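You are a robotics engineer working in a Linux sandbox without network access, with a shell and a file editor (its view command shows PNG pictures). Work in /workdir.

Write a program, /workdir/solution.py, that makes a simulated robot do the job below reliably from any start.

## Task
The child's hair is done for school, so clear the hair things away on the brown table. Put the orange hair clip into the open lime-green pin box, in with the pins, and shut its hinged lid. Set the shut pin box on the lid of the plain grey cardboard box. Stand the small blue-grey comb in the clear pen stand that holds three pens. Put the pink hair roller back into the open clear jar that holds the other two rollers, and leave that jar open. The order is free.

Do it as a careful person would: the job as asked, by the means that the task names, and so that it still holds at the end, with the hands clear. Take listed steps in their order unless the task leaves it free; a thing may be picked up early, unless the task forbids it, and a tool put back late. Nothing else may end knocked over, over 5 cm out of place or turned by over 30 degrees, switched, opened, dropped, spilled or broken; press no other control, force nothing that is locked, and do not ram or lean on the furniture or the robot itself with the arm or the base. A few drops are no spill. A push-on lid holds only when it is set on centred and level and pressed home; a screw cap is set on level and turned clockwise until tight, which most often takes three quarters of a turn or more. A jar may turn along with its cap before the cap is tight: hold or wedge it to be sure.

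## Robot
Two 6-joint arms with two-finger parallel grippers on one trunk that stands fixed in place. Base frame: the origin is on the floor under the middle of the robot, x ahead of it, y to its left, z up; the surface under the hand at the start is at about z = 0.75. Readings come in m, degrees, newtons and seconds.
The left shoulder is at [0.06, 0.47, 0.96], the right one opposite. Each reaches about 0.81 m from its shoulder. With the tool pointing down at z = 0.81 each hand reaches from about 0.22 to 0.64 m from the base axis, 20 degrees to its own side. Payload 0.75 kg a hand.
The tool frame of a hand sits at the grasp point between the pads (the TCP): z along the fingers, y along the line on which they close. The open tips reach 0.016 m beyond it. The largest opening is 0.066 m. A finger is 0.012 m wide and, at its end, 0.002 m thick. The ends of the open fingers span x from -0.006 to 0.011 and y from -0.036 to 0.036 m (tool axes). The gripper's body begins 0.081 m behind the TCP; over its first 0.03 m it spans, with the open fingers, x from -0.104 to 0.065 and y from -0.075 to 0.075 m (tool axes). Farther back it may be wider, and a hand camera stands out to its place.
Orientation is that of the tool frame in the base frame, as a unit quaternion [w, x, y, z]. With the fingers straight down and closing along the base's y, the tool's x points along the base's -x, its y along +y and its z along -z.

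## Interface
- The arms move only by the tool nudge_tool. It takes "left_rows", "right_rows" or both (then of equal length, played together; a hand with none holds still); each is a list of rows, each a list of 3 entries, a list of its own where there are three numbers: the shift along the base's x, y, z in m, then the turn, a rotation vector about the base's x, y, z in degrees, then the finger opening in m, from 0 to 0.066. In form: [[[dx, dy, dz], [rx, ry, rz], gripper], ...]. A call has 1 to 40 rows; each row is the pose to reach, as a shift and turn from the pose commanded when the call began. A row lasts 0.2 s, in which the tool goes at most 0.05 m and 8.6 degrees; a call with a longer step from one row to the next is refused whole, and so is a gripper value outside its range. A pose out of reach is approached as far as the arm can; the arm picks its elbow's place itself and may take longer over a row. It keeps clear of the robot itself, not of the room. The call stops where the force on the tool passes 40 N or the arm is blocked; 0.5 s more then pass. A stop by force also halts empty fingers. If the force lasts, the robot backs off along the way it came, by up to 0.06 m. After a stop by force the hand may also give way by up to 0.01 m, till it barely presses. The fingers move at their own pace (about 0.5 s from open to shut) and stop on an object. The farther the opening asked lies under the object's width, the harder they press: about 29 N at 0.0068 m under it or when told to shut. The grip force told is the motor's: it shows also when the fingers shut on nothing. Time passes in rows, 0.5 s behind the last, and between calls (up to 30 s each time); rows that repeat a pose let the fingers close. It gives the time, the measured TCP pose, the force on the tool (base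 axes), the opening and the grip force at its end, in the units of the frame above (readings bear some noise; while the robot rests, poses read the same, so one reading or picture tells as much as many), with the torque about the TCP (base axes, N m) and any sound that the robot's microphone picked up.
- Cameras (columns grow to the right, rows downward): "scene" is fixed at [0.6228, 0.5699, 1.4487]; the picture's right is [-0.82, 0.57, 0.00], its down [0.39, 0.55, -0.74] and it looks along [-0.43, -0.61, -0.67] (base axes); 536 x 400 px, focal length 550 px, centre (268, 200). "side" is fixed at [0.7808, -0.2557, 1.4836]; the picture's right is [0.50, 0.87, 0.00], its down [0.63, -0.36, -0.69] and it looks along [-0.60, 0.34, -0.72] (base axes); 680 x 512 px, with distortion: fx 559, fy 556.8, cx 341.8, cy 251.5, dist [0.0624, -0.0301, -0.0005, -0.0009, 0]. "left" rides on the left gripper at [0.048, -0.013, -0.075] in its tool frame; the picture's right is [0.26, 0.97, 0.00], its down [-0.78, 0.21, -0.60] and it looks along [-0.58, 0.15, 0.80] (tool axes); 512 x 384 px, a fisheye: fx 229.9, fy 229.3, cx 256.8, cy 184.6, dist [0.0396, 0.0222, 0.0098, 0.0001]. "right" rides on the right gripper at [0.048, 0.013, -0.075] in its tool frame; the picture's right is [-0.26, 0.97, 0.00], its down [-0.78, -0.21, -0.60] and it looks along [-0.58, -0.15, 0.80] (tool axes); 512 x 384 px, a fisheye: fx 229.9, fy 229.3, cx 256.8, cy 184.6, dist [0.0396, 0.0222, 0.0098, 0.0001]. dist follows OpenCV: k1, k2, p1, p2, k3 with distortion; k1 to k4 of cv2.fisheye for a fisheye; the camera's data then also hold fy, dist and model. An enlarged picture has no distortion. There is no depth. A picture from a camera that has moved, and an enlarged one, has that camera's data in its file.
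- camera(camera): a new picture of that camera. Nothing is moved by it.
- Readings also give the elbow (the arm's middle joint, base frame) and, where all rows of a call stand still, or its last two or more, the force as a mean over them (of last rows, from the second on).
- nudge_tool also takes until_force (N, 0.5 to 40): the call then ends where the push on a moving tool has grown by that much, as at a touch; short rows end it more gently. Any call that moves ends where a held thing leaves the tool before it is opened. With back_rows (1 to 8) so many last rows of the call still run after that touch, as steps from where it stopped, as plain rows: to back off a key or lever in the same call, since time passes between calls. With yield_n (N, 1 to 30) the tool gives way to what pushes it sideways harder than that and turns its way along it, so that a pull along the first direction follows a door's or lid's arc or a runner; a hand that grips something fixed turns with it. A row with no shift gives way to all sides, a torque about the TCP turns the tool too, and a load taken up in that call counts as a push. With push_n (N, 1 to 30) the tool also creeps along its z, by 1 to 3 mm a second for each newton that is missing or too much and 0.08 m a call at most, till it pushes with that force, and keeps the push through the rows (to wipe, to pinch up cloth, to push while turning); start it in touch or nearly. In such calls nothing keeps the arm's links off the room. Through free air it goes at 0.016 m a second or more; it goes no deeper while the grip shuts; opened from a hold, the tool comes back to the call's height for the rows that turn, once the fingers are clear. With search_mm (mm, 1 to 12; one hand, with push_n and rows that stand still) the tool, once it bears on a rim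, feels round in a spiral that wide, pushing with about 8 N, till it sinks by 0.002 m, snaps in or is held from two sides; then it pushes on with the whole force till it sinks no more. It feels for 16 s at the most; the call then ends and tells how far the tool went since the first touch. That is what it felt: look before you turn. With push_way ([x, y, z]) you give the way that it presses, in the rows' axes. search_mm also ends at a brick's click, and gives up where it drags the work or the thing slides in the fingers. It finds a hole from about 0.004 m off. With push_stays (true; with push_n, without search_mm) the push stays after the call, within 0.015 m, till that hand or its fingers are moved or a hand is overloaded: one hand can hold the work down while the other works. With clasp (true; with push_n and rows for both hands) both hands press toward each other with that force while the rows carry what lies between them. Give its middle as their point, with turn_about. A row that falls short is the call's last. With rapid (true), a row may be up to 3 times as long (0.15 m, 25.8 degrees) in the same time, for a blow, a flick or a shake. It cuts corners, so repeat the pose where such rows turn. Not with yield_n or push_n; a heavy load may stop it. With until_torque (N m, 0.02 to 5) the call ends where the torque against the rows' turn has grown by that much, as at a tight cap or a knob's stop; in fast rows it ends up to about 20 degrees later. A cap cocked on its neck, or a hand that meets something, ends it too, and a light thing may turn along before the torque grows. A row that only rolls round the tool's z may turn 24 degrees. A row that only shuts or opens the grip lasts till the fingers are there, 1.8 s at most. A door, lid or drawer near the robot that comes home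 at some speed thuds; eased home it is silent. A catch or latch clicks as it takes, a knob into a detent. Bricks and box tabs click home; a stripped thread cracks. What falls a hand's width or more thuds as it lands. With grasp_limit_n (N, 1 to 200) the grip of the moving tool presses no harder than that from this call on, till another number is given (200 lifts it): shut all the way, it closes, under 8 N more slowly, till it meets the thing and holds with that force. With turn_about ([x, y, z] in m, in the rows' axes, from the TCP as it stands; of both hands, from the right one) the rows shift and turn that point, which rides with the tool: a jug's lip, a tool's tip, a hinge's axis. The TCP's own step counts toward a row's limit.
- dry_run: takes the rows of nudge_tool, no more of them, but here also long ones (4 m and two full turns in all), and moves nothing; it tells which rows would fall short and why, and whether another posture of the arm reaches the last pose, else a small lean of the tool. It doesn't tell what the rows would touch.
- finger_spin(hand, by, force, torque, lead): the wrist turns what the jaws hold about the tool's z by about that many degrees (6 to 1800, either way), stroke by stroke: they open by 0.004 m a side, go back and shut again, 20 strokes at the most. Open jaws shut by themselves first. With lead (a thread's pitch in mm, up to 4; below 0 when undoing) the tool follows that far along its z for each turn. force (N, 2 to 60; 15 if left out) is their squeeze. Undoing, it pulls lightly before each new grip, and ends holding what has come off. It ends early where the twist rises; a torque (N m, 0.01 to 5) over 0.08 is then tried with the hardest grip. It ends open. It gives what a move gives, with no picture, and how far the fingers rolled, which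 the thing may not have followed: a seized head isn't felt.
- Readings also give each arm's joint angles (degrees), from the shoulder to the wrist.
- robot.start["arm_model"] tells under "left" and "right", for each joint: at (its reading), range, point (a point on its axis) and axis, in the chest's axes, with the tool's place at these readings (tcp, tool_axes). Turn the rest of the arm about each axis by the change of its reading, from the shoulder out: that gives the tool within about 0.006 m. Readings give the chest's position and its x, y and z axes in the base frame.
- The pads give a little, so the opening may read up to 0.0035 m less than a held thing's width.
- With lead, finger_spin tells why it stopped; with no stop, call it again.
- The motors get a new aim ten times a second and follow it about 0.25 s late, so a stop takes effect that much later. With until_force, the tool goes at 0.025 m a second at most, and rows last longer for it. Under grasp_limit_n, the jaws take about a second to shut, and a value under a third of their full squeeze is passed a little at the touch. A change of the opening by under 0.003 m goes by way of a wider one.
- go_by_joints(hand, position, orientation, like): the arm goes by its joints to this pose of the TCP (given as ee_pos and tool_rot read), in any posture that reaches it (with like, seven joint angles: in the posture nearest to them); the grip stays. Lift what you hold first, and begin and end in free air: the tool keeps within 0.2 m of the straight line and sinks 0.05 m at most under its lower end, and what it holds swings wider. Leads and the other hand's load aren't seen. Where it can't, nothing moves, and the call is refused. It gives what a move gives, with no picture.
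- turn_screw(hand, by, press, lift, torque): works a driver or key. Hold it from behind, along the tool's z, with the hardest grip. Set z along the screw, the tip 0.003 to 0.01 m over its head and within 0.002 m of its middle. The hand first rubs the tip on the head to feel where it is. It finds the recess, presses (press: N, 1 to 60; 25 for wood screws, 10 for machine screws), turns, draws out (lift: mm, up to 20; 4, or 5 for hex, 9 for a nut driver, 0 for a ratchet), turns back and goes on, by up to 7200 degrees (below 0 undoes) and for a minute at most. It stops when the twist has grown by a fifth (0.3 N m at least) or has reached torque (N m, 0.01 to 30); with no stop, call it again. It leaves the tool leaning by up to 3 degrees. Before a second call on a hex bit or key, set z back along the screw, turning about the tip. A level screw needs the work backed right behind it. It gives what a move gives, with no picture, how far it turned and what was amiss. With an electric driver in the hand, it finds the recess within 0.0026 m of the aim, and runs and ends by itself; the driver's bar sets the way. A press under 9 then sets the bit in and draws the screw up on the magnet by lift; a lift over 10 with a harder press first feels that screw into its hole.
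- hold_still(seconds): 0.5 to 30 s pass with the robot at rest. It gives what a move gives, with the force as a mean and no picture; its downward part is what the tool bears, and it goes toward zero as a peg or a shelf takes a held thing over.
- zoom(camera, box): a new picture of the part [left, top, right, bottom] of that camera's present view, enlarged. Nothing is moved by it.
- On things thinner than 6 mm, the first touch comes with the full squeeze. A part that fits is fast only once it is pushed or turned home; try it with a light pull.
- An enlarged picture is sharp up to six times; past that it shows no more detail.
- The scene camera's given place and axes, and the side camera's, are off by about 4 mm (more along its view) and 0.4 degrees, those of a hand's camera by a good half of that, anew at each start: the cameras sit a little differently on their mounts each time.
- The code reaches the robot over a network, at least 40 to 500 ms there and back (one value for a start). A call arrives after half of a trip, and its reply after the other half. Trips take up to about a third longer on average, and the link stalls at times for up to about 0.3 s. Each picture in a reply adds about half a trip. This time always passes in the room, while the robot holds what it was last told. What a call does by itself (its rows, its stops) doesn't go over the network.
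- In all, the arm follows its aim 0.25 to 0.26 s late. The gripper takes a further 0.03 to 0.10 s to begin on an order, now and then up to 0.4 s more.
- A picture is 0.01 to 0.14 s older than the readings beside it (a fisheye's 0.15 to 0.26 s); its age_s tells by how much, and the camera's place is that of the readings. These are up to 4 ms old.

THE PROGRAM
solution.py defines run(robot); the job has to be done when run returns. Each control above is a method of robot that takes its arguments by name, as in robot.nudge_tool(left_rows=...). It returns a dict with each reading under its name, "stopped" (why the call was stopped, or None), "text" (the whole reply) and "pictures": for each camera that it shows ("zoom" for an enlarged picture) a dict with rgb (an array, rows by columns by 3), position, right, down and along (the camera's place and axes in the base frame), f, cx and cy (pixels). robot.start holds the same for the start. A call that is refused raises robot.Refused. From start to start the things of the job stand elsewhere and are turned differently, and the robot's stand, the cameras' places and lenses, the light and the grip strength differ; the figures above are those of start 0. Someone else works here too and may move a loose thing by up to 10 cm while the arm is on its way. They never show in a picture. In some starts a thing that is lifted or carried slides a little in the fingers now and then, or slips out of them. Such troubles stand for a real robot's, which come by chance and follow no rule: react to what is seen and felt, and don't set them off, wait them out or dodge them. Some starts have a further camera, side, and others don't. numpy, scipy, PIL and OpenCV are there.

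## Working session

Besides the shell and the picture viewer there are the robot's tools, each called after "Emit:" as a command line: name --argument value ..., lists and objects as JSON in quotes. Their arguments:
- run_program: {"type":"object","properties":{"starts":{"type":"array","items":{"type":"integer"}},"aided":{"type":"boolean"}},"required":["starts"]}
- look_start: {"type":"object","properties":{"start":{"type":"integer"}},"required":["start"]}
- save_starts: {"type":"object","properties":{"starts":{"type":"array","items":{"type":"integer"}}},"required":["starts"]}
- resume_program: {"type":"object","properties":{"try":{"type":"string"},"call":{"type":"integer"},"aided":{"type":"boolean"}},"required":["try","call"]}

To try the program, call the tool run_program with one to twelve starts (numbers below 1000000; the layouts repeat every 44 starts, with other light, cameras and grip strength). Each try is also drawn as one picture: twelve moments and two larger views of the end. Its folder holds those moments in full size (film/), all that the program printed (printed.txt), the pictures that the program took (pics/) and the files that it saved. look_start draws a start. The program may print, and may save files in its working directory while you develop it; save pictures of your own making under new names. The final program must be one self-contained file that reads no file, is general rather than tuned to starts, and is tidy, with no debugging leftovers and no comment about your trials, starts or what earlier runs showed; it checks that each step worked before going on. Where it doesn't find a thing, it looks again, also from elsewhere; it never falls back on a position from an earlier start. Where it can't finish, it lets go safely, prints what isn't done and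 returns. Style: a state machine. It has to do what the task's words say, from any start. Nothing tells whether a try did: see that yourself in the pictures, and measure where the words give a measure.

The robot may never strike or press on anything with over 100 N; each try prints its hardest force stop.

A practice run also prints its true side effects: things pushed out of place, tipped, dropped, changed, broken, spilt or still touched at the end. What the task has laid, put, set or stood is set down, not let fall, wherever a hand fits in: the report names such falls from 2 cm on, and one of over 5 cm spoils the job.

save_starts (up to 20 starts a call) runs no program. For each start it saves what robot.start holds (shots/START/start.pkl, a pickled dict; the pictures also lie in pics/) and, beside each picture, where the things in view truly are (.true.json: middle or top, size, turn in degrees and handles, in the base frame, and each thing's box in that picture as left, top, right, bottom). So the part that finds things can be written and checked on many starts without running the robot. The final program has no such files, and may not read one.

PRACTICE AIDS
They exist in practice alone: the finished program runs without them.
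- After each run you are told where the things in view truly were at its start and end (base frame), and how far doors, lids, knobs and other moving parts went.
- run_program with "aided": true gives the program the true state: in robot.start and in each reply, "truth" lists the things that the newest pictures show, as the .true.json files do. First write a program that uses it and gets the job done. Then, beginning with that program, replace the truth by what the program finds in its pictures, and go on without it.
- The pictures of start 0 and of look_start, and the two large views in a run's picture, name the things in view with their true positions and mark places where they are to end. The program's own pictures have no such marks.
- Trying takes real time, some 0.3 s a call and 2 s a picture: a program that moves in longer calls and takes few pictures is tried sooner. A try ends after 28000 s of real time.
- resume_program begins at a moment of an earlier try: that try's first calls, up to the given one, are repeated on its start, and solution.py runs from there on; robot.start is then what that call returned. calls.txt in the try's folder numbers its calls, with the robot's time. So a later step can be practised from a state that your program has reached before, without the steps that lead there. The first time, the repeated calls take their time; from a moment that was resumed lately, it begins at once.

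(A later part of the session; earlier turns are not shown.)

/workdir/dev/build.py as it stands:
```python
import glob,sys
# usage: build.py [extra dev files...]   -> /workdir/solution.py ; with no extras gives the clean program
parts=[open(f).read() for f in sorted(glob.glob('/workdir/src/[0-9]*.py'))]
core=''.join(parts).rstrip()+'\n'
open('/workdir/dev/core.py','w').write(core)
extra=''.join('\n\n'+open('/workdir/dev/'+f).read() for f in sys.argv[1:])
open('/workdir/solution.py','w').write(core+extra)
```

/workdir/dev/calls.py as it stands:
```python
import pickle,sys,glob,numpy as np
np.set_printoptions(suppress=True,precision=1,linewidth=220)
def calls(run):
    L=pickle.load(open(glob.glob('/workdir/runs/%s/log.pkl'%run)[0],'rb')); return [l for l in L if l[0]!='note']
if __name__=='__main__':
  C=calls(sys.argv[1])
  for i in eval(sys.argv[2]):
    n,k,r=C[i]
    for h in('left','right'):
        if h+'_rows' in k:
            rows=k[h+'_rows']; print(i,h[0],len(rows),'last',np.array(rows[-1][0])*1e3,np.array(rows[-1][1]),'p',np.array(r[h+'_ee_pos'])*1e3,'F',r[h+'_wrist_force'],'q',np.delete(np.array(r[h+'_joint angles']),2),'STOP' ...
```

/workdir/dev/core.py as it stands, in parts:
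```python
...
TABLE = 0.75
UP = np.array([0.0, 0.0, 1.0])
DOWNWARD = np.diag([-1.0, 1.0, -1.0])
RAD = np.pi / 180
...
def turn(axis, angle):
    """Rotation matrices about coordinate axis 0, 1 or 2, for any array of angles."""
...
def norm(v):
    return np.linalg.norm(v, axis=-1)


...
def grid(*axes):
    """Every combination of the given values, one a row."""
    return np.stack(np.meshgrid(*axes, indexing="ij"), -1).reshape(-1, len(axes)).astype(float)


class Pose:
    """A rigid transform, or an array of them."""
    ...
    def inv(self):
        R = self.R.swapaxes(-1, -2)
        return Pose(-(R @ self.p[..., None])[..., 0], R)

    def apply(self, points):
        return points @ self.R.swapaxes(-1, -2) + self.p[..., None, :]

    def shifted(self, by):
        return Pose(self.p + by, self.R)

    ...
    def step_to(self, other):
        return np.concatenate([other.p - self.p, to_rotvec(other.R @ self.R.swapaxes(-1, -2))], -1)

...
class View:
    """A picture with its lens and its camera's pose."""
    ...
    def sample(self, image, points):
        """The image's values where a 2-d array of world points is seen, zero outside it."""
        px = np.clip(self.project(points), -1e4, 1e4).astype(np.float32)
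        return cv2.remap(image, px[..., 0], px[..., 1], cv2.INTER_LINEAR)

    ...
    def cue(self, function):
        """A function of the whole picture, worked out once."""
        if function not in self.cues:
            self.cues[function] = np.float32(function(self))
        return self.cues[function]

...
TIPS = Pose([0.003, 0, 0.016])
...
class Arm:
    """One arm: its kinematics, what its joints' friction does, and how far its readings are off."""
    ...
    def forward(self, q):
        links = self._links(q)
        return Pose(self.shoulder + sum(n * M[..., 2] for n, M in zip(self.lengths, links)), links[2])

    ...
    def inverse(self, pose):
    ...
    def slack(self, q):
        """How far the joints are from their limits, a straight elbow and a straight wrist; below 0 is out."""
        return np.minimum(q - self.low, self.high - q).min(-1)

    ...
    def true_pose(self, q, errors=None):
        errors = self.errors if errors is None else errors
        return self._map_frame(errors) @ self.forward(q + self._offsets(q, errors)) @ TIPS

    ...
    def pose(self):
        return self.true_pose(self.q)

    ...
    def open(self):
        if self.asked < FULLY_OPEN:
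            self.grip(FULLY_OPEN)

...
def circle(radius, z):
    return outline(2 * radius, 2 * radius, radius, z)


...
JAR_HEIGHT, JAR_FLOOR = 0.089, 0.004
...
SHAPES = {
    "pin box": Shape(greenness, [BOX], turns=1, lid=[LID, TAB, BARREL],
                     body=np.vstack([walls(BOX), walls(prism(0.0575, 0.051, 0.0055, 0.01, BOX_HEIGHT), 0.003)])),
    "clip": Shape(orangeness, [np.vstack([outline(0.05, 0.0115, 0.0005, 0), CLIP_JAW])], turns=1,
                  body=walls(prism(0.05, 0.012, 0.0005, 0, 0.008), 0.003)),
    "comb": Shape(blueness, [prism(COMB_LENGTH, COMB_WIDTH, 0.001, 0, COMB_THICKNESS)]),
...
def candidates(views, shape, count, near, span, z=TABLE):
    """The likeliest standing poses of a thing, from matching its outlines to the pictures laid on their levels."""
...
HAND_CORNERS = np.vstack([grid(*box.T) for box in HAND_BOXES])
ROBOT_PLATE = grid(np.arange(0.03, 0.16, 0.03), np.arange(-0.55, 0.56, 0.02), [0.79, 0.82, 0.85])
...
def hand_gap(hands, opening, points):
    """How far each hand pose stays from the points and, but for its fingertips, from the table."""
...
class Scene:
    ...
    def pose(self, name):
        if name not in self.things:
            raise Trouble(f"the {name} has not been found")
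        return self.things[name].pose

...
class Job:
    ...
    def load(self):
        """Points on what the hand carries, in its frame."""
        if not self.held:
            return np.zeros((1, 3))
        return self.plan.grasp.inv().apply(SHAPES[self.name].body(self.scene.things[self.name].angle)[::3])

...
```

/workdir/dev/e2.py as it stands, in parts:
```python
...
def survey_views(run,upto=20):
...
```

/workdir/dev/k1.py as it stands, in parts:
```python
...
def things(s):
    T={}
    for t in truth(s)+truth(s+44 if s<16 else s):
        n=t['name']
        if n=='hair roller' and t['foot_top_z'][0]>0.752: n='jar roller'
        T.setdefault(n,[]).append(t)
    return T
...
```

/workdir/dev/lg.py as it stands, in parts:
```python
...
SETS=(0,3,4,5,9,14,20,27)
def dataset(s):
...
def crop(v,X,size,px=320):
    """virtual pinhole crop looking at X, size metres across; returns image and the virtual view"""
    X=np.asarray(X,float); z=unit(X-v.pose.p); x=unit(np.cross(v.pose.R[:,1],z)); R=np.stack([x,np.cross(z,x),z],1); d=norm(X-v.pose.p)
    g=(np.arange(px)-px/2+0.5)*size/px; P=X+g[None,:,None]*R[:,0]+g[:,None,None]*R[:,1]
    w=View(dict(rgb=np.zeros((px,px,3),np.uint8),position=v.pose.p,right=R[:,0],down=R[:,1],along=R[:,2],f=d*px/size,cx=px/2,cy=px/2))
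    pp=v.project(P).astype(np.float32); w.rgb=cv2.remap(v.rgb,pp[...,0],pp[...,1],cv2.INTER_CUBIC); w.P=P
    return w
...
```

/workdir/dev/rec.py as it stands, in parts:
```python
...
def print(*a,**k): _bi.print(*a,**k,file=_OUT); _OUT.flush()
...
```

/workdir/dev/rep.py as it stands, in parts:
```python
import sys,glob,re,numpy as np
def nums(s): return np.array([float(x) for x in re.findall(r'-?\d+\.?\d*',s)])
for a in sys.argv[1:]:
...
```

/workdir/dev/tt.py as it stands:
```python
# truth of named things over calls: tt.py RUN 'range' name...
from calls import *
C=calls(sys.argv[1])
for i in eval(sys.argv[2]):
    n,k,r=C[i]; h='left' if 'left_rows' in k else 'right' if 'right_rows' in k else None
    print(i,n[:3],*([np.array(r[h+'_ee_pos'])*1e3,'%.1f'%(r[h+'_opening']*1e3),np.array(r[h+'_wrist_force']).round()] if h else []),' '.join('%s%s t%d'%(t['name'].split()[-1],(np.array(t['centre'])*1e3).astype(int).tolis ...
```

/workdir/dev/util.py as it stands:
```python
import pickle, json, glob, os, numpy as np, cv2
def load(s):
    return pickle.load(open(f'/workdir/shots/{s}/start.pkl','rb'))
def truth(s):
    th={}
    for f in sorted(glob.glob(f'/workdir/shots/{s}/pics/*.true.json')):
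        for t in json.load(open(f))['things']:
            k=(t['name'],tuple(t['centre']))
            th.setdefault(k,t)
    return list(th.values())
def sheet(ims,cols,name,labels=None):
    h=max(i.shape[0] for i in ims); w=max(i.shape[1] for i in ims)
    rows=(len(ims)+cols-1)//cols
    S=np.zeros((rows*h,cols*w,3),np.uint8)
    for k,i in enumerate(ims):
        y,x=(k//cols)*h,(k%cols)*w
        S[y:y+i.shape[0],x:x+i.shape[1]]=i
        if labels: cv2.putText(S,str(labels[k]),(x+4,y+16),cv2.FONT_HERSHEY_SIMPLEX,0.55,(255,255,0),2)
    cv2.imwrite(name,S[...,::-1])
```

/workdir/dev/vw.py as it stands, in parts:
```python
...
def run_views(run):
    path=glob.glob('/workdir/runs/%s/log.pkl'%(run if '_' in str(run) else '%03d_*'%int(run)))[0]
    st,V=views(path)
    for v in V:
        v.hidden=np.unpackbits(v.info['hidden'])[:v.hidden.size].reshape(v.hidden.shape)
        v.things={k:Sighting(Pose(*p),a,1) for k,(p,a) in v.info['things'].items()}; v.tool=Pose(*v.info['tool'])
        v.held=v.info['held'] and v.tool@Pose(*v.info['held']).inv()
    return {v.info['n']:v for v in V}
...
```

View /workdir/v/a.png

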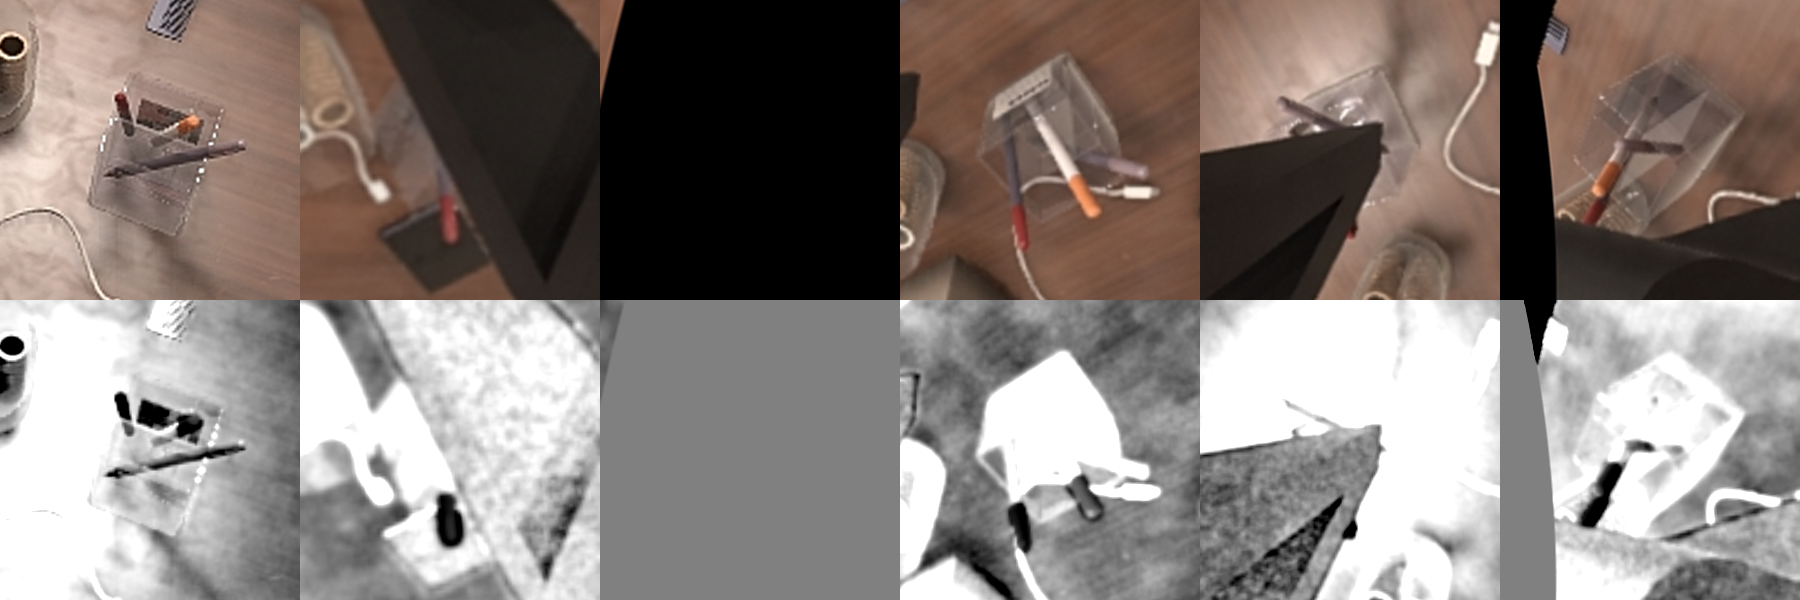

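```bash
cd /workdir/dev; cat > e3.py <<'E'
from e2 import *
def sets():
    for r in ('023_start1','023_start3','023_start4','023_start30'):
        W,V,st=survey_views(r,18); T={}
        for t in st['truth']: T.setdefault('jar roller' if t['name']=='hair roller' and t['foot_top_z'][0]>0.752 else t['name'],[]).append(t)
        yield r,T,W
    for s in SETS:
        T,V=dataset(s); yield s,T,[V[1]]+[v for v in V if v.info['name']=='survey']
if __name__=='__main__':
  for r,T,W in sets():
    xs,ys=np.arange(0.17,0.7,0.003),np.arange(-0.4,0.5,0.003); best=0
    for z in np.arange(0.095,0.125,0.006):
        P=grid(xs,ys,[TABLE+z]).reshape(len(xs),-1,3)
        shown=np.array([v.sample(v.cue(View.shown),P) for v in W]); val=np.array([v.sample(v.cue(orangeness),P) for v in W])
        best=np.maximum(best,(np.clip(val,0,0.5)*shown).sum(0)/np.maximum(shown.sum(0),2))
    st=true_pose(T,'stand'); out=''
    for k in range(4):
        i,j=np.unravel_index(best.argmax(),best.shape); out+=' | %.2f d%.0f'%(best[i,j],norm(np.array([xs[i],ys[j]])-st.p[:2])*1e3); cv2.circle(best,(int(j),int(i)),20,0,-1)
    jar=true_pose(T,'jar'); out+='   rings'
    for c in candidates(W,SHAPES['ring'],5,np.array([0.42,0.04]),np.array([0.25,0.44]),TABLE+JAR_FLOOR): out+=' | %.2f d%.0f'%(c.quality,norm(c.pose.p-jar.p)*1e3)
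    out+='   jar'
    for c in candidates(W,SHAPES['jar'],3,np.array([0.42,0.04]),np.array([0.25,0.44])): out+=' | %.2f d%.0f'%(c.quality,norm(c.pose.p-jar.p)*1e3)
    print(r,out)
E
python3 e3.py
```

```text
023_start1  | 0.49 d20 | 0.17 d392 | 0.17 d215 | 0.17 d303   rings | 0.17 d13 | 0.15 d23 | 0.11 d183 | 0.06 d9 | 0.05 d268   jar | 0.15 d420 | 0.15 d136 | 0.13 d7
023_start3  | 0.45 d29 | 0.25 d348 | 0.17 d228 | 0.12 d425   rings | 0.15 d13 | 0.14 d25 | 0.06 d208 | 0.06 d132 | 0.05 d10   jar | 0.18 d10 | 0.15 d129 | 0.14 d141
023_start4  | 0.40 d16 | 0.16 d170 | 0.12 d298 | 0.12 d300   rings | 0.18 d19 | 0.15 d11 | 0.10 d159 | 0.07 d14 | 0.06 d30   jar | 0.20 d9 | 0.16 d134 | 0.15 d238
023_start30  | 0.41 d19 | 0.17 d350 | 0.17 d244 | 0.12 d439   rings | 0.14 d14 | 0.14 d19 | 0.09 d161 | 0.06 d23 | 0.06 d33   jar | 0.20 d2 | 0.15 d140 | 0.13 d163
0  | 0.25 d226 | 0.23 d21 | 0.17 d347 | 0.10 d557   rings | 0.14 d17 | 0.11 d20 | 0.11 d247 | 0.07 d134 | 0.06 d133   jar | 0.25 d4 | 0.14 d204 | 0.13 d321
3  | 0.50 d29 | 0.25 d348 | 0.17 d230 | 0.12 d428   rings | 0.18 d25 | 0.17 d15 | 0.07 d208 | 0.07 d8 | 0.06 d28   jar | 0.20 d10 | 0.14 d127 | 0.14 d245
4  | 0.41 d14 | 0.25 d304 | 0.17 d183 | 0.12 d374   rings | 0.17 d19 | 0.17 d12 | 0.09 d161 | 0.06 d14 | 0.06 d17   jar | 0.23 d7 | 0.17 d238 | 0.14 d134
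5  | 0.27 d23 | 0.25 d382 | 0.13 d355 | 0.13 d418   rings | 0.16 d17 | 0.15 d20 | 0.08 d227 | 0.07 d27 | 0.05 d192   jar | 0.25 d4 | 0.15 d320 | 0.14 d142
9  | 0.40 d12 | 0.25 d379 | 0.17 d411 | 0.17 d499   rings | 0.16 d11 | 0.15 d18 | 0.10 d204 | 0.06 d13 | 0.05 d154   jar | 0.18 d13 | 0.17 d138 | 0.13 d267
14  | 0.27 d14 | 0.25 d398 | 0.25 d276 | 0.24 d318   rings | 0.13 d21 | 0.11 d8 | 0.09 d171 | 0.07 d146 | 0.06 d22   jar | 0.14 d7 | 0.12 d300 | 0.12 d316
20  | 0.33 d18 | 0.17 d437 | 0.12 d339 | 0.12 d366   rings | 0.16 d12 | 0.16 d22 | 0.06 d393 | 0.06 d23 | 0.06 d127   jar | 0.20 d7 | 0.15 d136 | 0.15 d159
27  | 0.49 d12 | 0.17 d233 | 0.17 d437 | 0.13 d368   rings | 0.15 d15 | 0.14 d13 | 0.10 d103 | 0.06 d370 | 0.05 d133   jar | 0.19 d8 | 0.14 d144 | 0.14 d139
```

```bash
cd /workdir/dev; grep -n -A4 "== verify comb" ../runs/023_start*/out.txt | cut -c1-120; cat > e4.py <<'E'
from vw import *
ims=[];lab=[]
for run,ids in eval(sys.argv[1]):
    V=run_views(run)
    for i in ids:
        v=V[i]; P=v.things['stand'].pose; w=crop(v,P.p+0.055*UP,0.15,256); ims.append(w.rgb); lab.append('%s #%d'%(run[4:],i))
sheet(ims,6,'../v/a.png',lab)
E
python3 - <<'E'
import sys; sys.path.insert(0,'/workdir/dev')
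from vw import *
for r in ('023_start3','023_start4','023_start30'):
    V=run_views(r); print(r,[(n,v.info['name']) for n,v in V.items() if v.info['name'] in('comb','None') and not v.held])
E
```

```text
../runs/023_start3/out.txt:40:== verify comb call 81
../runs/023_start3/out.txt-41-  follow stand #87  [-0.3  0.9] 0.1° q0.42 
../runs/023_start3/out.txt-42-  stowed comb False
../runs/023_start3/out.txt-43-Trouble: the comb is not seen in its place
../runs/023_start3/out.txt-44-== recover comb call 87
--
../runs/023_start30/out.txt:95:== verify comb call 153
../runs/023_start30/out.txt-96-  follow stand #159  [ 0.1 -1.2] -1.4° q0.41 
../runs/023_start30/out.txt-97-  stowed comb True
../runs/023_start30/out.txt-98-== choose comb call 159
../runs/023_start30/out.txt-99-  plan clip pin box -> None right 13.1 (565,-61,13) tilt 20 az 64 cam up => (400,-55,14) 
--
../runs/023_start4/out.txt:58:== verify comb call 112
../runs/023_start4/out.txt-59-  follow stand #118  [-0.5 -0.1] 0.1° q0.40 
../runs/023_start4/out.txt-60-  stowed comb True
../runs/023_start4/out.txt-61-== choose comb call 118
../runs/023_start4/out.txt-62-  plan clip clip -> pin box right 4.3 (489,-167,4) tilt 16 az 63 cam dn => (582,-159,11) t
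023_start3 [(6, 'None'), (8, 'None'), (10, 'None'), (12, 'None'), (14, 'None'), (16, 'None'), (18, 'None'), (21, 'None'), (57, 'comb'), (61, 'comb'), (67, 'comb'), (84, 'comb'), (87, 'comb'), (92, 'comb'), (94, 'comb'), (96, 'comb'), (98, 'comb'), (100, 'comb'), (102, 'comb'), (106, 'comb'), (109, 'comb'), (112, 'comb'), (115, 'comb'), (119, 'comb'), (130, 'comb'), (132, 'comb'), (134, 'comb'), (137, 'comb'), (139, 'comb'), (141, 'comb'), (143, 'comb'), (146, 'comb')]
023_start4 [(5, 'None'), (7, 'None'), (9, 'None'), (11, 'None'), (13, 'None'), (15, 'None'), (17, 'None'), (20, 'None'), (88, 'comb'), (92, 'comb'), (98, 'comb'), (115, 'comb'), (118, 'comb')]
023_start30 [(6, 'None'), (8, 'None'), (10, 'None'), (12, 'None'), (14, 'None'), (16, 'None'), (18, 'None'), (21, 'None'), (92, 'comb'), (96, 'comb'), (102, 'comb'), (112, 'comb'), (114, 'comb'), (116, 'comb'), (119, 'comb'), (121, 'comb'), (123, 'comb'), (127, 'comb'), (131, 'comb'), (137, 'comb'), (156, 'comb'), (159, 'comb')]
```

```bash
cd /workdir/dev; python3 e4.py "[('023_start3',(18,21,84,87,143,146)),('023_start4',(17,20,115,118)),('023_start30',(18,21,156,159)),(17,(20,23,162,165))][:3]+[('017_start0',(20,23,162,165))]"
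```

```text
(no output)
```

View /workdir/v/a.png

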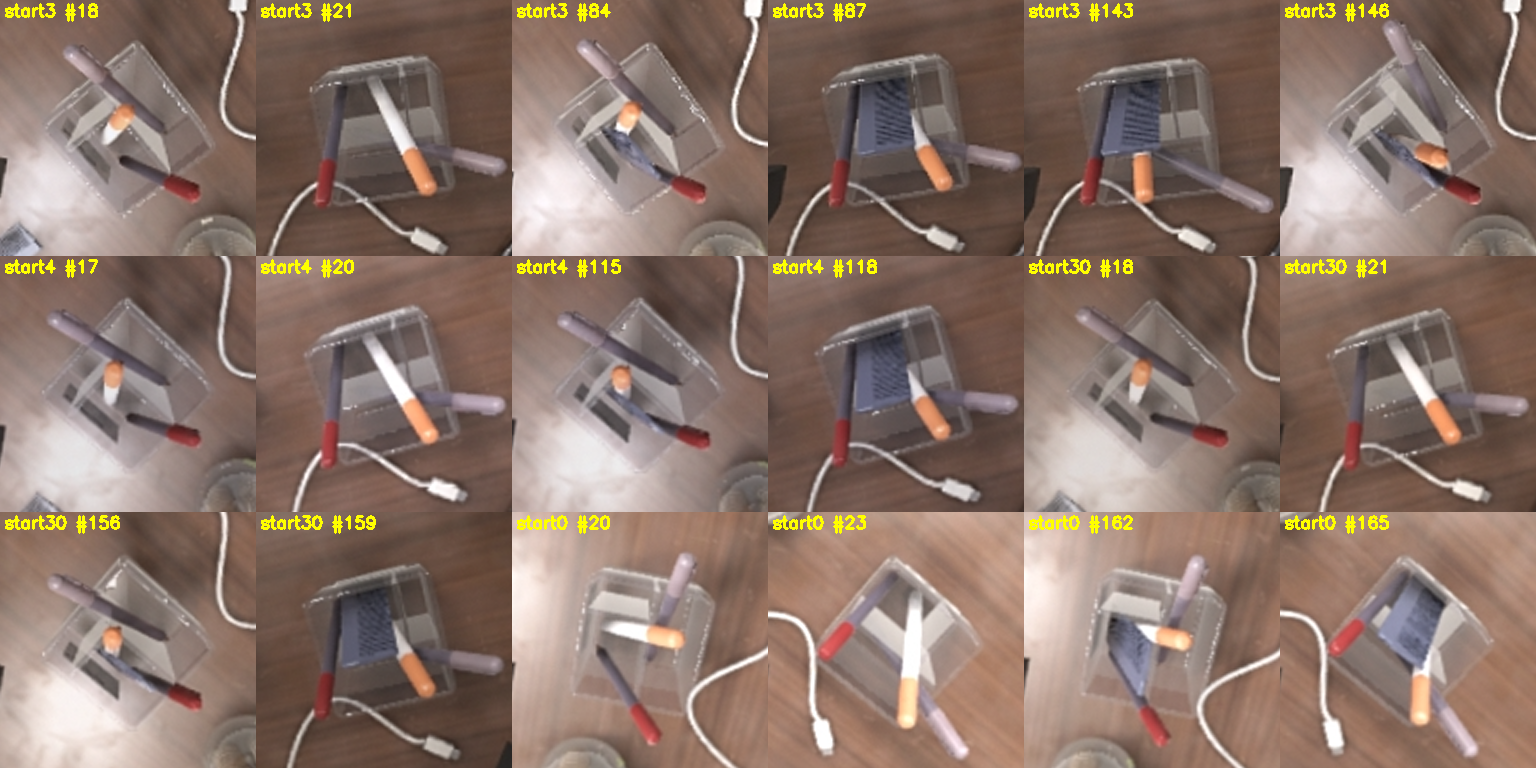

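```bash
cd /workdir/dev; cat > e5.py <<'E'
from vw import *
IN=grid(*[np.arange(-0.03,0.031,0.003)]*2,np.arange(0.02,0.08,0.006))
D=[('023_start3',(18,21),(84,87,143,146)),('023_start4',(17,20),(115,118)),('023_start30',(18,21),(156,159)),('017_start0',(20,23),(162,165))]
neg=[];pos=[]
for r,a,b in D:
    V=run_views(r); neg+=[(V[i],V[i].things['stand'].pose) for i in a]; pos+=[(V[i],V[i].things['stand'].pose) for i in b]
for k in SETS:
    T,W=dataset(k); st=true_pose(T,'stand'); neg+=[(v,st) for v in sorted(W,key=lambda v:norm(v.pose.p-st.p))[:2]]
np.set_printoptions(precision=0)
for a,b in((0.18,0.2),(0.2,0.25),(0.24,0.19),(0.27,0.22),(0.3,0.25),(0.22,0.3)):
  def deep(view):
    _,rg,gb=view.cue(View.tones); return (-gb>a)&(-rg>b)
  f=lambda S:np.array([1000*(v.sample(v.cue(deep)*v.shown(),st.apply(IN)[None])>0.5).mean() for v,st in S])
  print(a,b,'with',f(pos),'without',np.sort(f(neg))[-5:])
E
python3 e5.py
```

```text
0.18 0.2 with [  0. 378. 354.   0.  38. 368.  37. 381. 180. 338.] without [2. 2. 3. 3. 7.]
0.2 0.25 with [  0. 290. 273.   0.   1. 295.   0. 307.  72. 256.] without [0. 0. 0. 0. 0.]
0.24 0.19 with [  0. 357. 339.   0.  24. 341.  34. 351. 169. 305.] without [0. 0. 0. 0. 8.]
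0.27 0.22 with [  0. 331. 307.   0.   2. 311.   9. 326. 145. 278.] without [0. 0. 0. 0. 0.]
0.3 0.25 with [  0. 273. 264.   0.   0. 274.   0. 289.  66. 232.] without [0. 0. 0. 0. 0.]
0.22 0.3 with [ 0.  0.  0.  0.  0.  0.  0. 16.  0.  0.] without [0. 0. 0. 0. 0.]
```

```bash
cd /workdir/dev; python3 tt.py 023_start4 'range(204,214)' 'pin box'; python3 calls.py 023_start4 'range(205,211)'; cat > g2.py <<'E'
# hand pose in the believed frame of the thing at the look after each closing, and before
from vw import *
for run in sys.argv[1:]:
    V=run_views(run); ks=sorted(V)
    for a,b,c in zip(ks,ks[1:],ks[2:]):
        if V[c].held is not None and V[b].held is None and V[b].info['name']=='pin box' and V[b].things['pin box'].angle==0:
            before=V[a].things['pin box'].pose; after=V[c].things['pin box'].pose
            h=before.inv()@V[b].tool; h2=after.inv()@V[b].tool
            print(run,b,'open %.1f'%(V[b].info['opening']*1e3),'vs before',h.p*1e3,'vs after',h2.p*1e3,'z axis',h2.R[:,2],'y axis',h2.R[:,1])
E
python3 g2.py 023_start1 023_start3 023_start4 023_start30
```

```text
204 nud [269.7  22.5 815.9] 65.8 [  7. -25.  -5.] box[283,46,760]t0 []
205 nud [270.9  19.4 810.8] 65.8 [-0. -2.  5.] box[283,46,760]t0 
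206 cam box[283,46,760]t0 
207 nud [268.7  21.3 788.8] 65.8 [-0.  3.  5.] box[283,46,760]t0 
208 nud [268.6  21.2 781.9] 65.8 [-1.  6.  6.] box[283,46,760]t0 
209 nud [268.5  21.1 781.7] 65.8 [-1.  6.  4.] box[283,46,760]t0 
210 nud [268.1  20.5 781.4] 59.2 [  5. -18.   8.] box[283,46,760]t1 
211 cam box[283,46,760]t1 
212 nud [267.7  18.6 808. ] 59.2 [ 1.  1. -8.] box[282,44,786]t1 
213 cam box[282,44,786]t1 
205 l 2 last [ -1.7   3.1 -28.1] [1.4 0.5 0. ] p [270.9  19.4 810.8] F [-0.5, -2.0, 4.6] q [ 72.4  50.8  61.1 -18.9  85.4 -44.4] 
207 l 4 last [ -4.5   0.3 -22.9] [ 0.5  0.1 -0.3] p [268.7  21.3 788.8] F [-0.1, 3.4, 4.7] q [ 72.5  53.   61.4 -18.8  83.8 -43.6] 
208 l 2 last [-0.1 -0.6 -8.8] [-0.3 -0.1 -0. ] p [268.6  21.2 781.9] F [-0.8, 6.0, 5.5] q [ 72.5  53.7  61.4 -18.8  83.1 -43.4] 
209 l 1 last [-0.1 -0.4 -5.9] [-0.3 -0.2 -0.1] p [268.5  21.1 781.7] F [-1.3, 6.0, 4.1] q [ 72.5  53.7  61.4 -18.8  83.1 -43.4] 
210 l 3 last [0. 0. 0.] [0 0 0] p [268.1  20.5 781.4] F [4.9, -17.8, 8.0] q [ 72.8  53.7  61.6 -19.4  82.8 -43.1] 
023_start1 182 open 59.2 vs before [21.04 -2.4  13.17] vs after [19.99 -0.11 13.17] z axis [-0.57 -0.02 -0.82] y axis [-0.02  1.   -0.01]
023_start3 242 open 59.1 vs before [-19.55   1.93  12.52] vs after [-20.28   0.93  12.52] z axis [ 0.34  0.01 -0.94] y axis [ 0.01 -1.   -0.01]
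023_start3 297 open 57.8 vs before [-22.32  -1.39   9.64] vs after [-21.82   1.07   9.61] z axis [ 0.4  -0.02 -0.92] y axis [-0.02 -1.    0.01]
023_start4 180 open 56.5 vs before [20.47  1.91  7.35] vs after [21.83 -0.91  7.35] z axis [-0.17  0.01 -0.99] y axis [-0.02 -1.   -0.  ]
023_start4 211 open 59.2 vs before [21.66 -0.63 17.93] vs after [21.08  0.05 17.93] z axis [-0.43  0.   -0.9 ] y axis [0. 1. 0.]
023_start30 253 open 57.7 vs before [21.62 -2.11  8.87] vs after [20.88  0.19  8.87] z axis [-0.42 -0.01 -0.91] y axis [-0.02  1.   -0.01]
```

```bash
cd /workdir/dev; python3 - <<'E'
from calls import *
import re,collections
C=calls('023_start4')
for i in (208,209,210): print(i,C[i][1],'\n',C[i][2]['text'][:700],'\n',[k for k in C[i][2] if not k.startswith(('left','right'))])
seen=collections.Counter()
for d in glob.glob('/workdir/runs/02*'):
    for n,k,r in calls(d.split('/')[-1]):
        for key in r: seen[key]+=1
print(seen)
E
```

```text
208 {'left_rows': [[[-6.676780658804171e-05, -0.0002829041092745066, -0.0044093390169993585], [-0.1395478055444338, -0.03427362973381357, -0.02027572962633435], 0.066], [[-0.0001348256422430416, -0.000562191174625859, -0.008825652135083017], [-0.2780965444413764, -0.06822658226639221, -0.04047953659165194], 0.066]]} 
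 t: 412.1
left_ee_pos: [0.2686, 0.0212, 0.7819]
left_tool_rot: [-0.112, 0.849, 0.479, 0.191]
left_wrist_force: [-0.8, 6.0, 5.5]
left_torque: [0.44, -0.01, 0.05]
left_opening: 0.0658
left_grip_force: 0.0
left_joint angles: [72.5, 53.7, 0.0, 61.4, -18.8, 83.1, -43.4]
left_elbow: [0.1403, 0.2045, 1.089]
right_ee_pos: [0.2886, -0.4631, 1.0185]
right_tool_rot: [0.009, 0.026, 1.0, 0.012]
right_wrist_force: [6.2, 0.7, 0.1]
right_torque: [-0.04, -0.17, 0.02]
right_opening: 0.0659
right_grip_force: 0.0
right_joint angles: [0.6, -24.9, 0.0, 122.4, 1.4, 81.5, 3.3]
right_elbow: [-0.0104, -0.4697, 1.2572]
left joints allow a turn about the tool's z of: [0.0, -10.0]
chest position: [-0.0002, -0.0, 0.9601]
 
 ['stopped', 'text', 't', 'chest position', 'chest axes', 'truth', 'pictures']
209 {'left_rows': [[[-5.0172882640642236e-05, -0.00044515610558631957, -0.005913870885511874], [-0.3229483681016108, -0.21392367131579057, -0.07741862320439831], 0.066]]} 
 t: 412.9
left_ee_pos: [0.2685, 0.0211, 0.7817]
left_tool_rot: [-0.112, 0.849, 0.479, 0.191]
left_wrist_force: [-1.3, 6.0, 4.1]
left_torque: [0.4, 0.0, 0.04]
left_opening: 0.0658
left_grip_force: 0.1
left_joint angles: [72.5, 53.7, 0.0, 61.4, -18.8, 83.1, -43.4]
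left_elbow: [0.1459, 0.2057, 1.0864]
left hand out of reach, approached as far as the arm can: row 1 (row 1: the arm would meet the robot's body; short by 0.006 m and 0.0 degrees)
right_ee_pos: [0.2886, -0.4631, 1.0185]
right_tool_rot: [0.009, 0.026, 1.0, 0.012]
right_wrist_force: [6.4, 0.1, 0.1]
right_torque: [-0.04, -0.12, 0.02]
right_opening: 0.0659
right_grip_force: 0.1
right_joint angles: [0.6, -24.9, 0.0, 122.4, 1.4, 81.5, 3.3]
 
 ['stopped', 'text', 't', 'chest position', 'chest axes', 'truth', 'pictures']
210 {'left_rows': [[[0, 0, 0], [0, 0, 0], 0.0], [[0, 0, 0], [0, 0, 0], 0.0], [[0, 0, 0], [0, 0, 0], 0.0]], 'grasp_limit_n': 20} 
 t: 414.5
left_ee_pos: [0.2681, 0.0205, 0.7814]
left_tool_rot: [-0.108, 0.85, 0.477, 0.196]
left_wrist_force: [4.9, -17.8, 8.0]
left_mean force: [2.78, -9.42, 6.94]
left_torque: [0.56, 0.37, 0.21]
left_opening: 0.0592
left_grip_force: 19.5
left_joint angles: [72.8, 53.7, 0.0, 61.6, -19.4, 82.8, -43.1]
left_elbow: [0.1409, 0.2067, 1.0874]
right_ee_pos: [0.2885, -0.4632, 1.0185]
right_tool_rot: [0.009, 0.026, 1.0, 0.012]
right_wrist_force: [5.3, 0.9, 0.3]
right_mean force: [5.74, 0.39, -0.34]
right_torque: [-0.03, -0.12, 0.02]
right_opening: 0.0659
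right_grip_force: 0.2
right_joint angles: [0.5, -24.9, 0.0, 122.4, 1.4, 81.5, 3.3]
right_elbow: [-0.0141, -0.4736, 1.2583]
left joints allow a turn  
 ['stopped', 'text', 't', 'chest position', 'chest axes', 'truth', 'pictures']
Counter({'stopped': 1136, 'text': 1136, 'truth': 1136, 'pictures': 1136, 't': 852, 'left_ee_pos': 852, 'left_tool_rot': 852, 'left_wrist_force': 852, 'left_torque': 852, 'left_opening': 852, 'left_grip_force': 852, 'left_joint angles': 852, 'left_elbow': 852, 'right_ee_pos': 852, 'right_tool_rot': 852, 'right_wrist_force': 852, 'right_torque': 852, 'right_opening': 852, 'right_grip_force': 852, 'right_joint angles': 852, 'right_elbow': 852, 'chest position': 852, 'chest axes': 852, "left joints allow a turn about the tool's z of": 524, 'stops so far': 378, 'left_mean force': 344, 'right_mean force': 344, "right joints allow a turn about the tool's z of": 323, 'taken': 285, 'arm_model': 7, 'heard': 4, 'stopped in row 5 (left hand)': 4, 'stopped in row 6 (left hand)': 1, 'stopped in row 1 (left hand)': 1, 'stopped in row 7 (left hand)': 1, 'stopped in row 10 (left hand)': 1, 'stopped in row 8 (left hand)': 1, 'left hand out of reach, approached as far as the arm can': 1})
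```

```bash
cd /workdir/dev; cat > x_body.py <<'E'
def run(robot):
    arm=Arm(robot,'left'); rs=np.random.default_rng(1); out=[]
    N=60000
    R=turn(2,rs.uniform(-np.pi,np.pi,N))@turn(1,rs.uniform(0,50*RAD,N))@turn(2,rs.uniform(-np.pi,np.pi,N))@DOWNWARD
    P=Pose(np.c_[rs.uniform(0.14,0.36,N),rs.uniform(-0.15,0.5,N),rs.choice([0.765,0.78,0.8,0.85,0.9,1.0],N)],R)
    P=P[arm.slack(arm.inverse(P))>0]; g=hand_gap(P@TIPS,0.066,ROBOT_PLATE); near=(P@TIPS).apply(HAND_CORNERS)[...,0].min(1)
    P=P[(g>0)&(near<0.24)&(near>0.08)][:500]
    for i in range(len(P)):
        q=arm.inverse(P[i]); path=arm.forward(np.linspace(arm.q,arm.inverse(P[i].shifted([0.05,0,0.1])),6)[1:]); rows=[arm.reading.step_to(p) for p in [*path,P[i]]]
        try: r=robot.dry_run(left_rows=[[s[:3].tolist(),(s[3:]/RAD).tolist(),0.066] for s in rows]); t=r['text']
        except robot.Refused as e: t='REFUSED '+str(e)
        out.append((np.array(P[i].p),np.array(P[i].R),t))
    import pickle; pickle.dump(out,open('probe.pkl','wb'))
E
python3 build.py x_body.py
```

```text
(no output)
```

Emit:
run_program --starts '[0]'

```text
start 0: the program ran to its end; ended at 37 s after 500 calls; force stops 0; side effects: none; picture: runs/024_start0/film.png
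truly, at the start (base frame, m): orange hair clip middle [0.334, -0.096, 0.751], turned -64.0 degrees; pin box middle [0.397, -0.107, 0.76], turned 137.0 degrees; pin box lid middle [0.37, -0.136, 0.799], turned to 101.1 degrees (shut 0.0, open 115.0); gift box lid middle [0.54, 0.04, 0.811], turned -90.0 degrees; fine comb middle [0.251, 0.2, 0.751], turned -90.0 degrees; pen stand middle [0.42, 0.23, 0.788], turned -90.0 degrees; hair roller middle [0.213, -0.072, 0.78], turned 87.0 degrees; roller jar middle [0.4, 0.1, 0.794], turned -90.0 degrees; pen middle [0.413, 0.203, 0.811], turned -91.0 degrees; pen middle [0.413, 0.236, 0.812], turned -87.0 degrees; hair roller middle [0.392, 0.114, 0.784], turned -145.0 degrees; hair roller middle [0.415, 0.1, 0.784], turned -145.0 degrees; pen middle [0.43, 0.242, 0.808], turned -89.0 degrees; orange hair clip jaw middle [0.335, -0.098, 0.758], turned to -0.0 degrees (shut 0.0, open 26.0); hair pin middle [0.388, -0.117, 0.755], turned 142.0 degrees; hair pin middle [0.397, -0.107, 0.755], turned 137.0 degrees
truly, at the end (base frame, m): orange hair clip middle [0.334, -0.096, 0.751], turned -64.0 degrees; pin box middle [0.397, -0.107, 0.76], turned 137.0 degrees; pin box lid middle [0.37, -0.136, 0.799], turned to 101.1 degrees (shut 0.0, open 115.0); gift box lid middle [0.54, 0.04, 0.811], turned -90.0 degrees; fine comb middle [0.251, 0.2, 0.751], turned -90.0 degrees; pen stand middle [0.42, 0.23, 0.788], turned -90.0 degrees; hair roller middle [0.213, -0.072, 0.78], turned 87.0 degrees; roller jar middle [0.4, 0.1, 0.794], turned -90.0 degrees; pen middle [0.413, 0.203, 0.811], turned -91.0 degrees; pen middle [0.413, 0.236, 0.812], turned -87.0 degrees; hair roller middle [0.392, 0.114, 0.784], turned -145.0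 degrees; hair roller middle [0.415, 0.1, 0.784], turned -145.0 degrees; pen middle [0.43, 0.242, 0.808], turned -89.0 degrees; orange hair clip jaw middle [0.335, -0.098, 0.758], turned to -0.0 degrees (shut 0.0, open 26.0); hair pin middle [0.388, -0.117, 0.755], turned 142.0 degrees; hair pin middle [0.397, -0.107, 0.755], turned 137.0 degrees
truly, parts that move: pin box lid turns from 0 (shut) to 115 (open) degrees: 101.1 at the start, 101.1 to 101.1 on the way, 101.1 at the end; orange hair clip jaw turns from 0 (shut) to 26 (open) degrees: -0 at the start, -0 to -0 on the way, -0 at the end
```

```bash
cd /workdir/dev; python3 build.py; cat > b1.py <<'E'
from k1 import *
import collections,re
D=pickle.load(open('/workdir/runs/024_start0/probe.pkl','rb'))
print(collections.Counter(re.sub(r'-?\d+\.?\d*','#',t)[:200] for _,_,t in D).most_common(6))
P=Pose(np.array([d[0] for d in D]),np.array([d[1] for d in D])); hit=np.array(["robot's body" in d[2] for d in D])
g=hand_gap(P@TIPS,0.066,ROBOT_PLATE)
for lo,hi in((0,.005),(.005,.01),(.01,.015),(.015,.02),(.02,.03),(.03,.05),(.05,.08),(.08,2)):
    m=(g>=lo)&(g<hi); print(lo,m.sum(),hit[m].sum())
for i in np.flatnonzero(hit)[np.argsort(-g[hit])][:25]:
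    C=(P[i]@TIPS).apply(HAND_CORNERS); k=C[:,0].argmin(); print(P.p[i],'gap %.3f'%g[i],'rear corner',k//8,C[k],re.findall(r'short by (\S+)',D[i][2])[-1:],re.findall(r'row \d',D[i][2])[:1])
E
python3 b1.py
```

```text
[('every row is in reach', 370), ('left hand would fall short: row #, # (row #: joint # at its end (# is at the shoulder); short by # m and # degrees; another posture of the arm reaches the last pose)', 35), ("left hand would fall short: row # (row #: the arm would meet the robot's body; short by # m and # degrees; no clear posture reaches the last pose from here)", 20), ('left hand would fall short: row #, #, # (row #: joint # at its end (# is at the shoulder); short by # m and # degrees; another posture of the arm reaches the last pose)', 17), ("left hand would fall short: row # (row #: the arm would meet the robot's body; short by # m and # degrees; no clear posture reaches the last pose from here; it does with the tool turned by [#, #, #] d", 13), ('left hand would fall short: row # (row #: joint # at its end (# is at the shoulder); short by # m and # degrees; another posture of the arm reaches the last pose)', 13)]
0 28 10
0.005 35 16
0.01 32 4
0.015 43 1
0.02 74 2
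0.03 102 0
0.05 67 0
0.08 119 0
[0.17 0.42 0.9 ] gap 0.029 rear corner 0 [0.11 0.46 0.98] ['0.019'] ['row 6']
[0.16 0.43 0.9 ] gap 0.029 rear corner 2 [0.1  0.39 1.03] ['0.014'] ['row 6']
[0.19 0.47 0.8 ] gap 0.016 rear corner 1 [0.18 0.52 0.89] ['0.023'] ['row 6']
[0.21 0.15 0.77] gap 0.015 rear corner 2 [0.17 0.17 0.9 ] ['0.003'] ['row 6']
[0.22 0.24 0.77] gap 0.013 rear corner 0 [0.17 0.27 0.85] ['0.008'] ['row 6']
[ 0.18 -0.09  0.8 ] gap 0.012 rear corner 1 [ 0.16 -0.05  0.89] ['0.022'] ['row 6']
[0.2  0.43 0.85] gap 0.012 rear corner 0 [0.14 0.48 0.92] ['0.012'] ['row 6']
[0.22 0.19 0.8 ] gap 0.009 rear corner 0 [0.14 0.22 0.9 ] ['0.014'] ['row 6']
[0.2  0.03 0.78] gap 0.009 rear corner 0 [0.15 0.07 0.87] ['0.036'] ['row 6']
[0.2  0.31 0.78] gap 0.009 rear corner 0 [0.14 0.28 0.87] ['0.031'] ['row 6']
[0.19 0.38 0.8 ] gap 0.008 rear corner 2 [0.13 0.49 0.88] ['0.023'] ['row 6']
[0.25 0.44 0.77] gap 0.008 rear corner 3 [0.15 0.27 0.96] ['0.005'] ['row 6']
[ 0.22 -0.03  0.77] gap 0.008 rear corner 0 [0.16 0.03 0.83] ['0.022'] ['row 6']
[0.15 0.42 0.85] gap 0.008 rear corner 1 [0.15 0.43 0.95] ['0.04'] ['row 6']
[0.19 0.32 0.8 ] gap 0.008 rear corner 1 [0.15 0.28 0.88] ['0.016'] ['row 6']
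[0.15 0.31 0.85] gap 0.007 rear corner 0 [0.14 0.33 0.96] ['0.017'] ['row 6']
[0.19 0.47 0.77] gap 0.007 rear corner 1 [0.15 0.48 0.86] ['0.025'] ['row 6']
[0.21 0.14 0.77] gap 0.007 rear corner 2 [0.17 0.06 0.88] ['0.013'] ['row 6']
[0.2  0.38 0.77] gap 0.007 rear corner 0 [0.16 0.37 0.86] ['0.029'] ['row 6']
[0.25 0.08 0.77] gap 0.006 rear corner 0 [0.16 0.01 0.84] ['0.02'] ['row 6']
[0.21 0.46 0.85] gap 0.006 rear corner 0 [0.13 0.52 0.94] ['0.028'] ['row 6']
[0.16 0.15 0.85] gap 0.005 rear corner 1 [0.1  0.12 0.92] ['0.014'] ['row 6']
[ 0.2  -0.1   0.77] gap 0.005 rear corner 0 [ 0.15 -0.1   0.87] ['0.035'] ['row 6']
[0.2  0.18 0.77] gap 0.005 rear corner 0 [0.16 0.15 0.86] ['0.025'] ['row 6']
[0.18 0.16 0.8 ] gap 0.004 rear corner 1 [0.15 0.2  0.88] ['0.029'] ['row 6']
```

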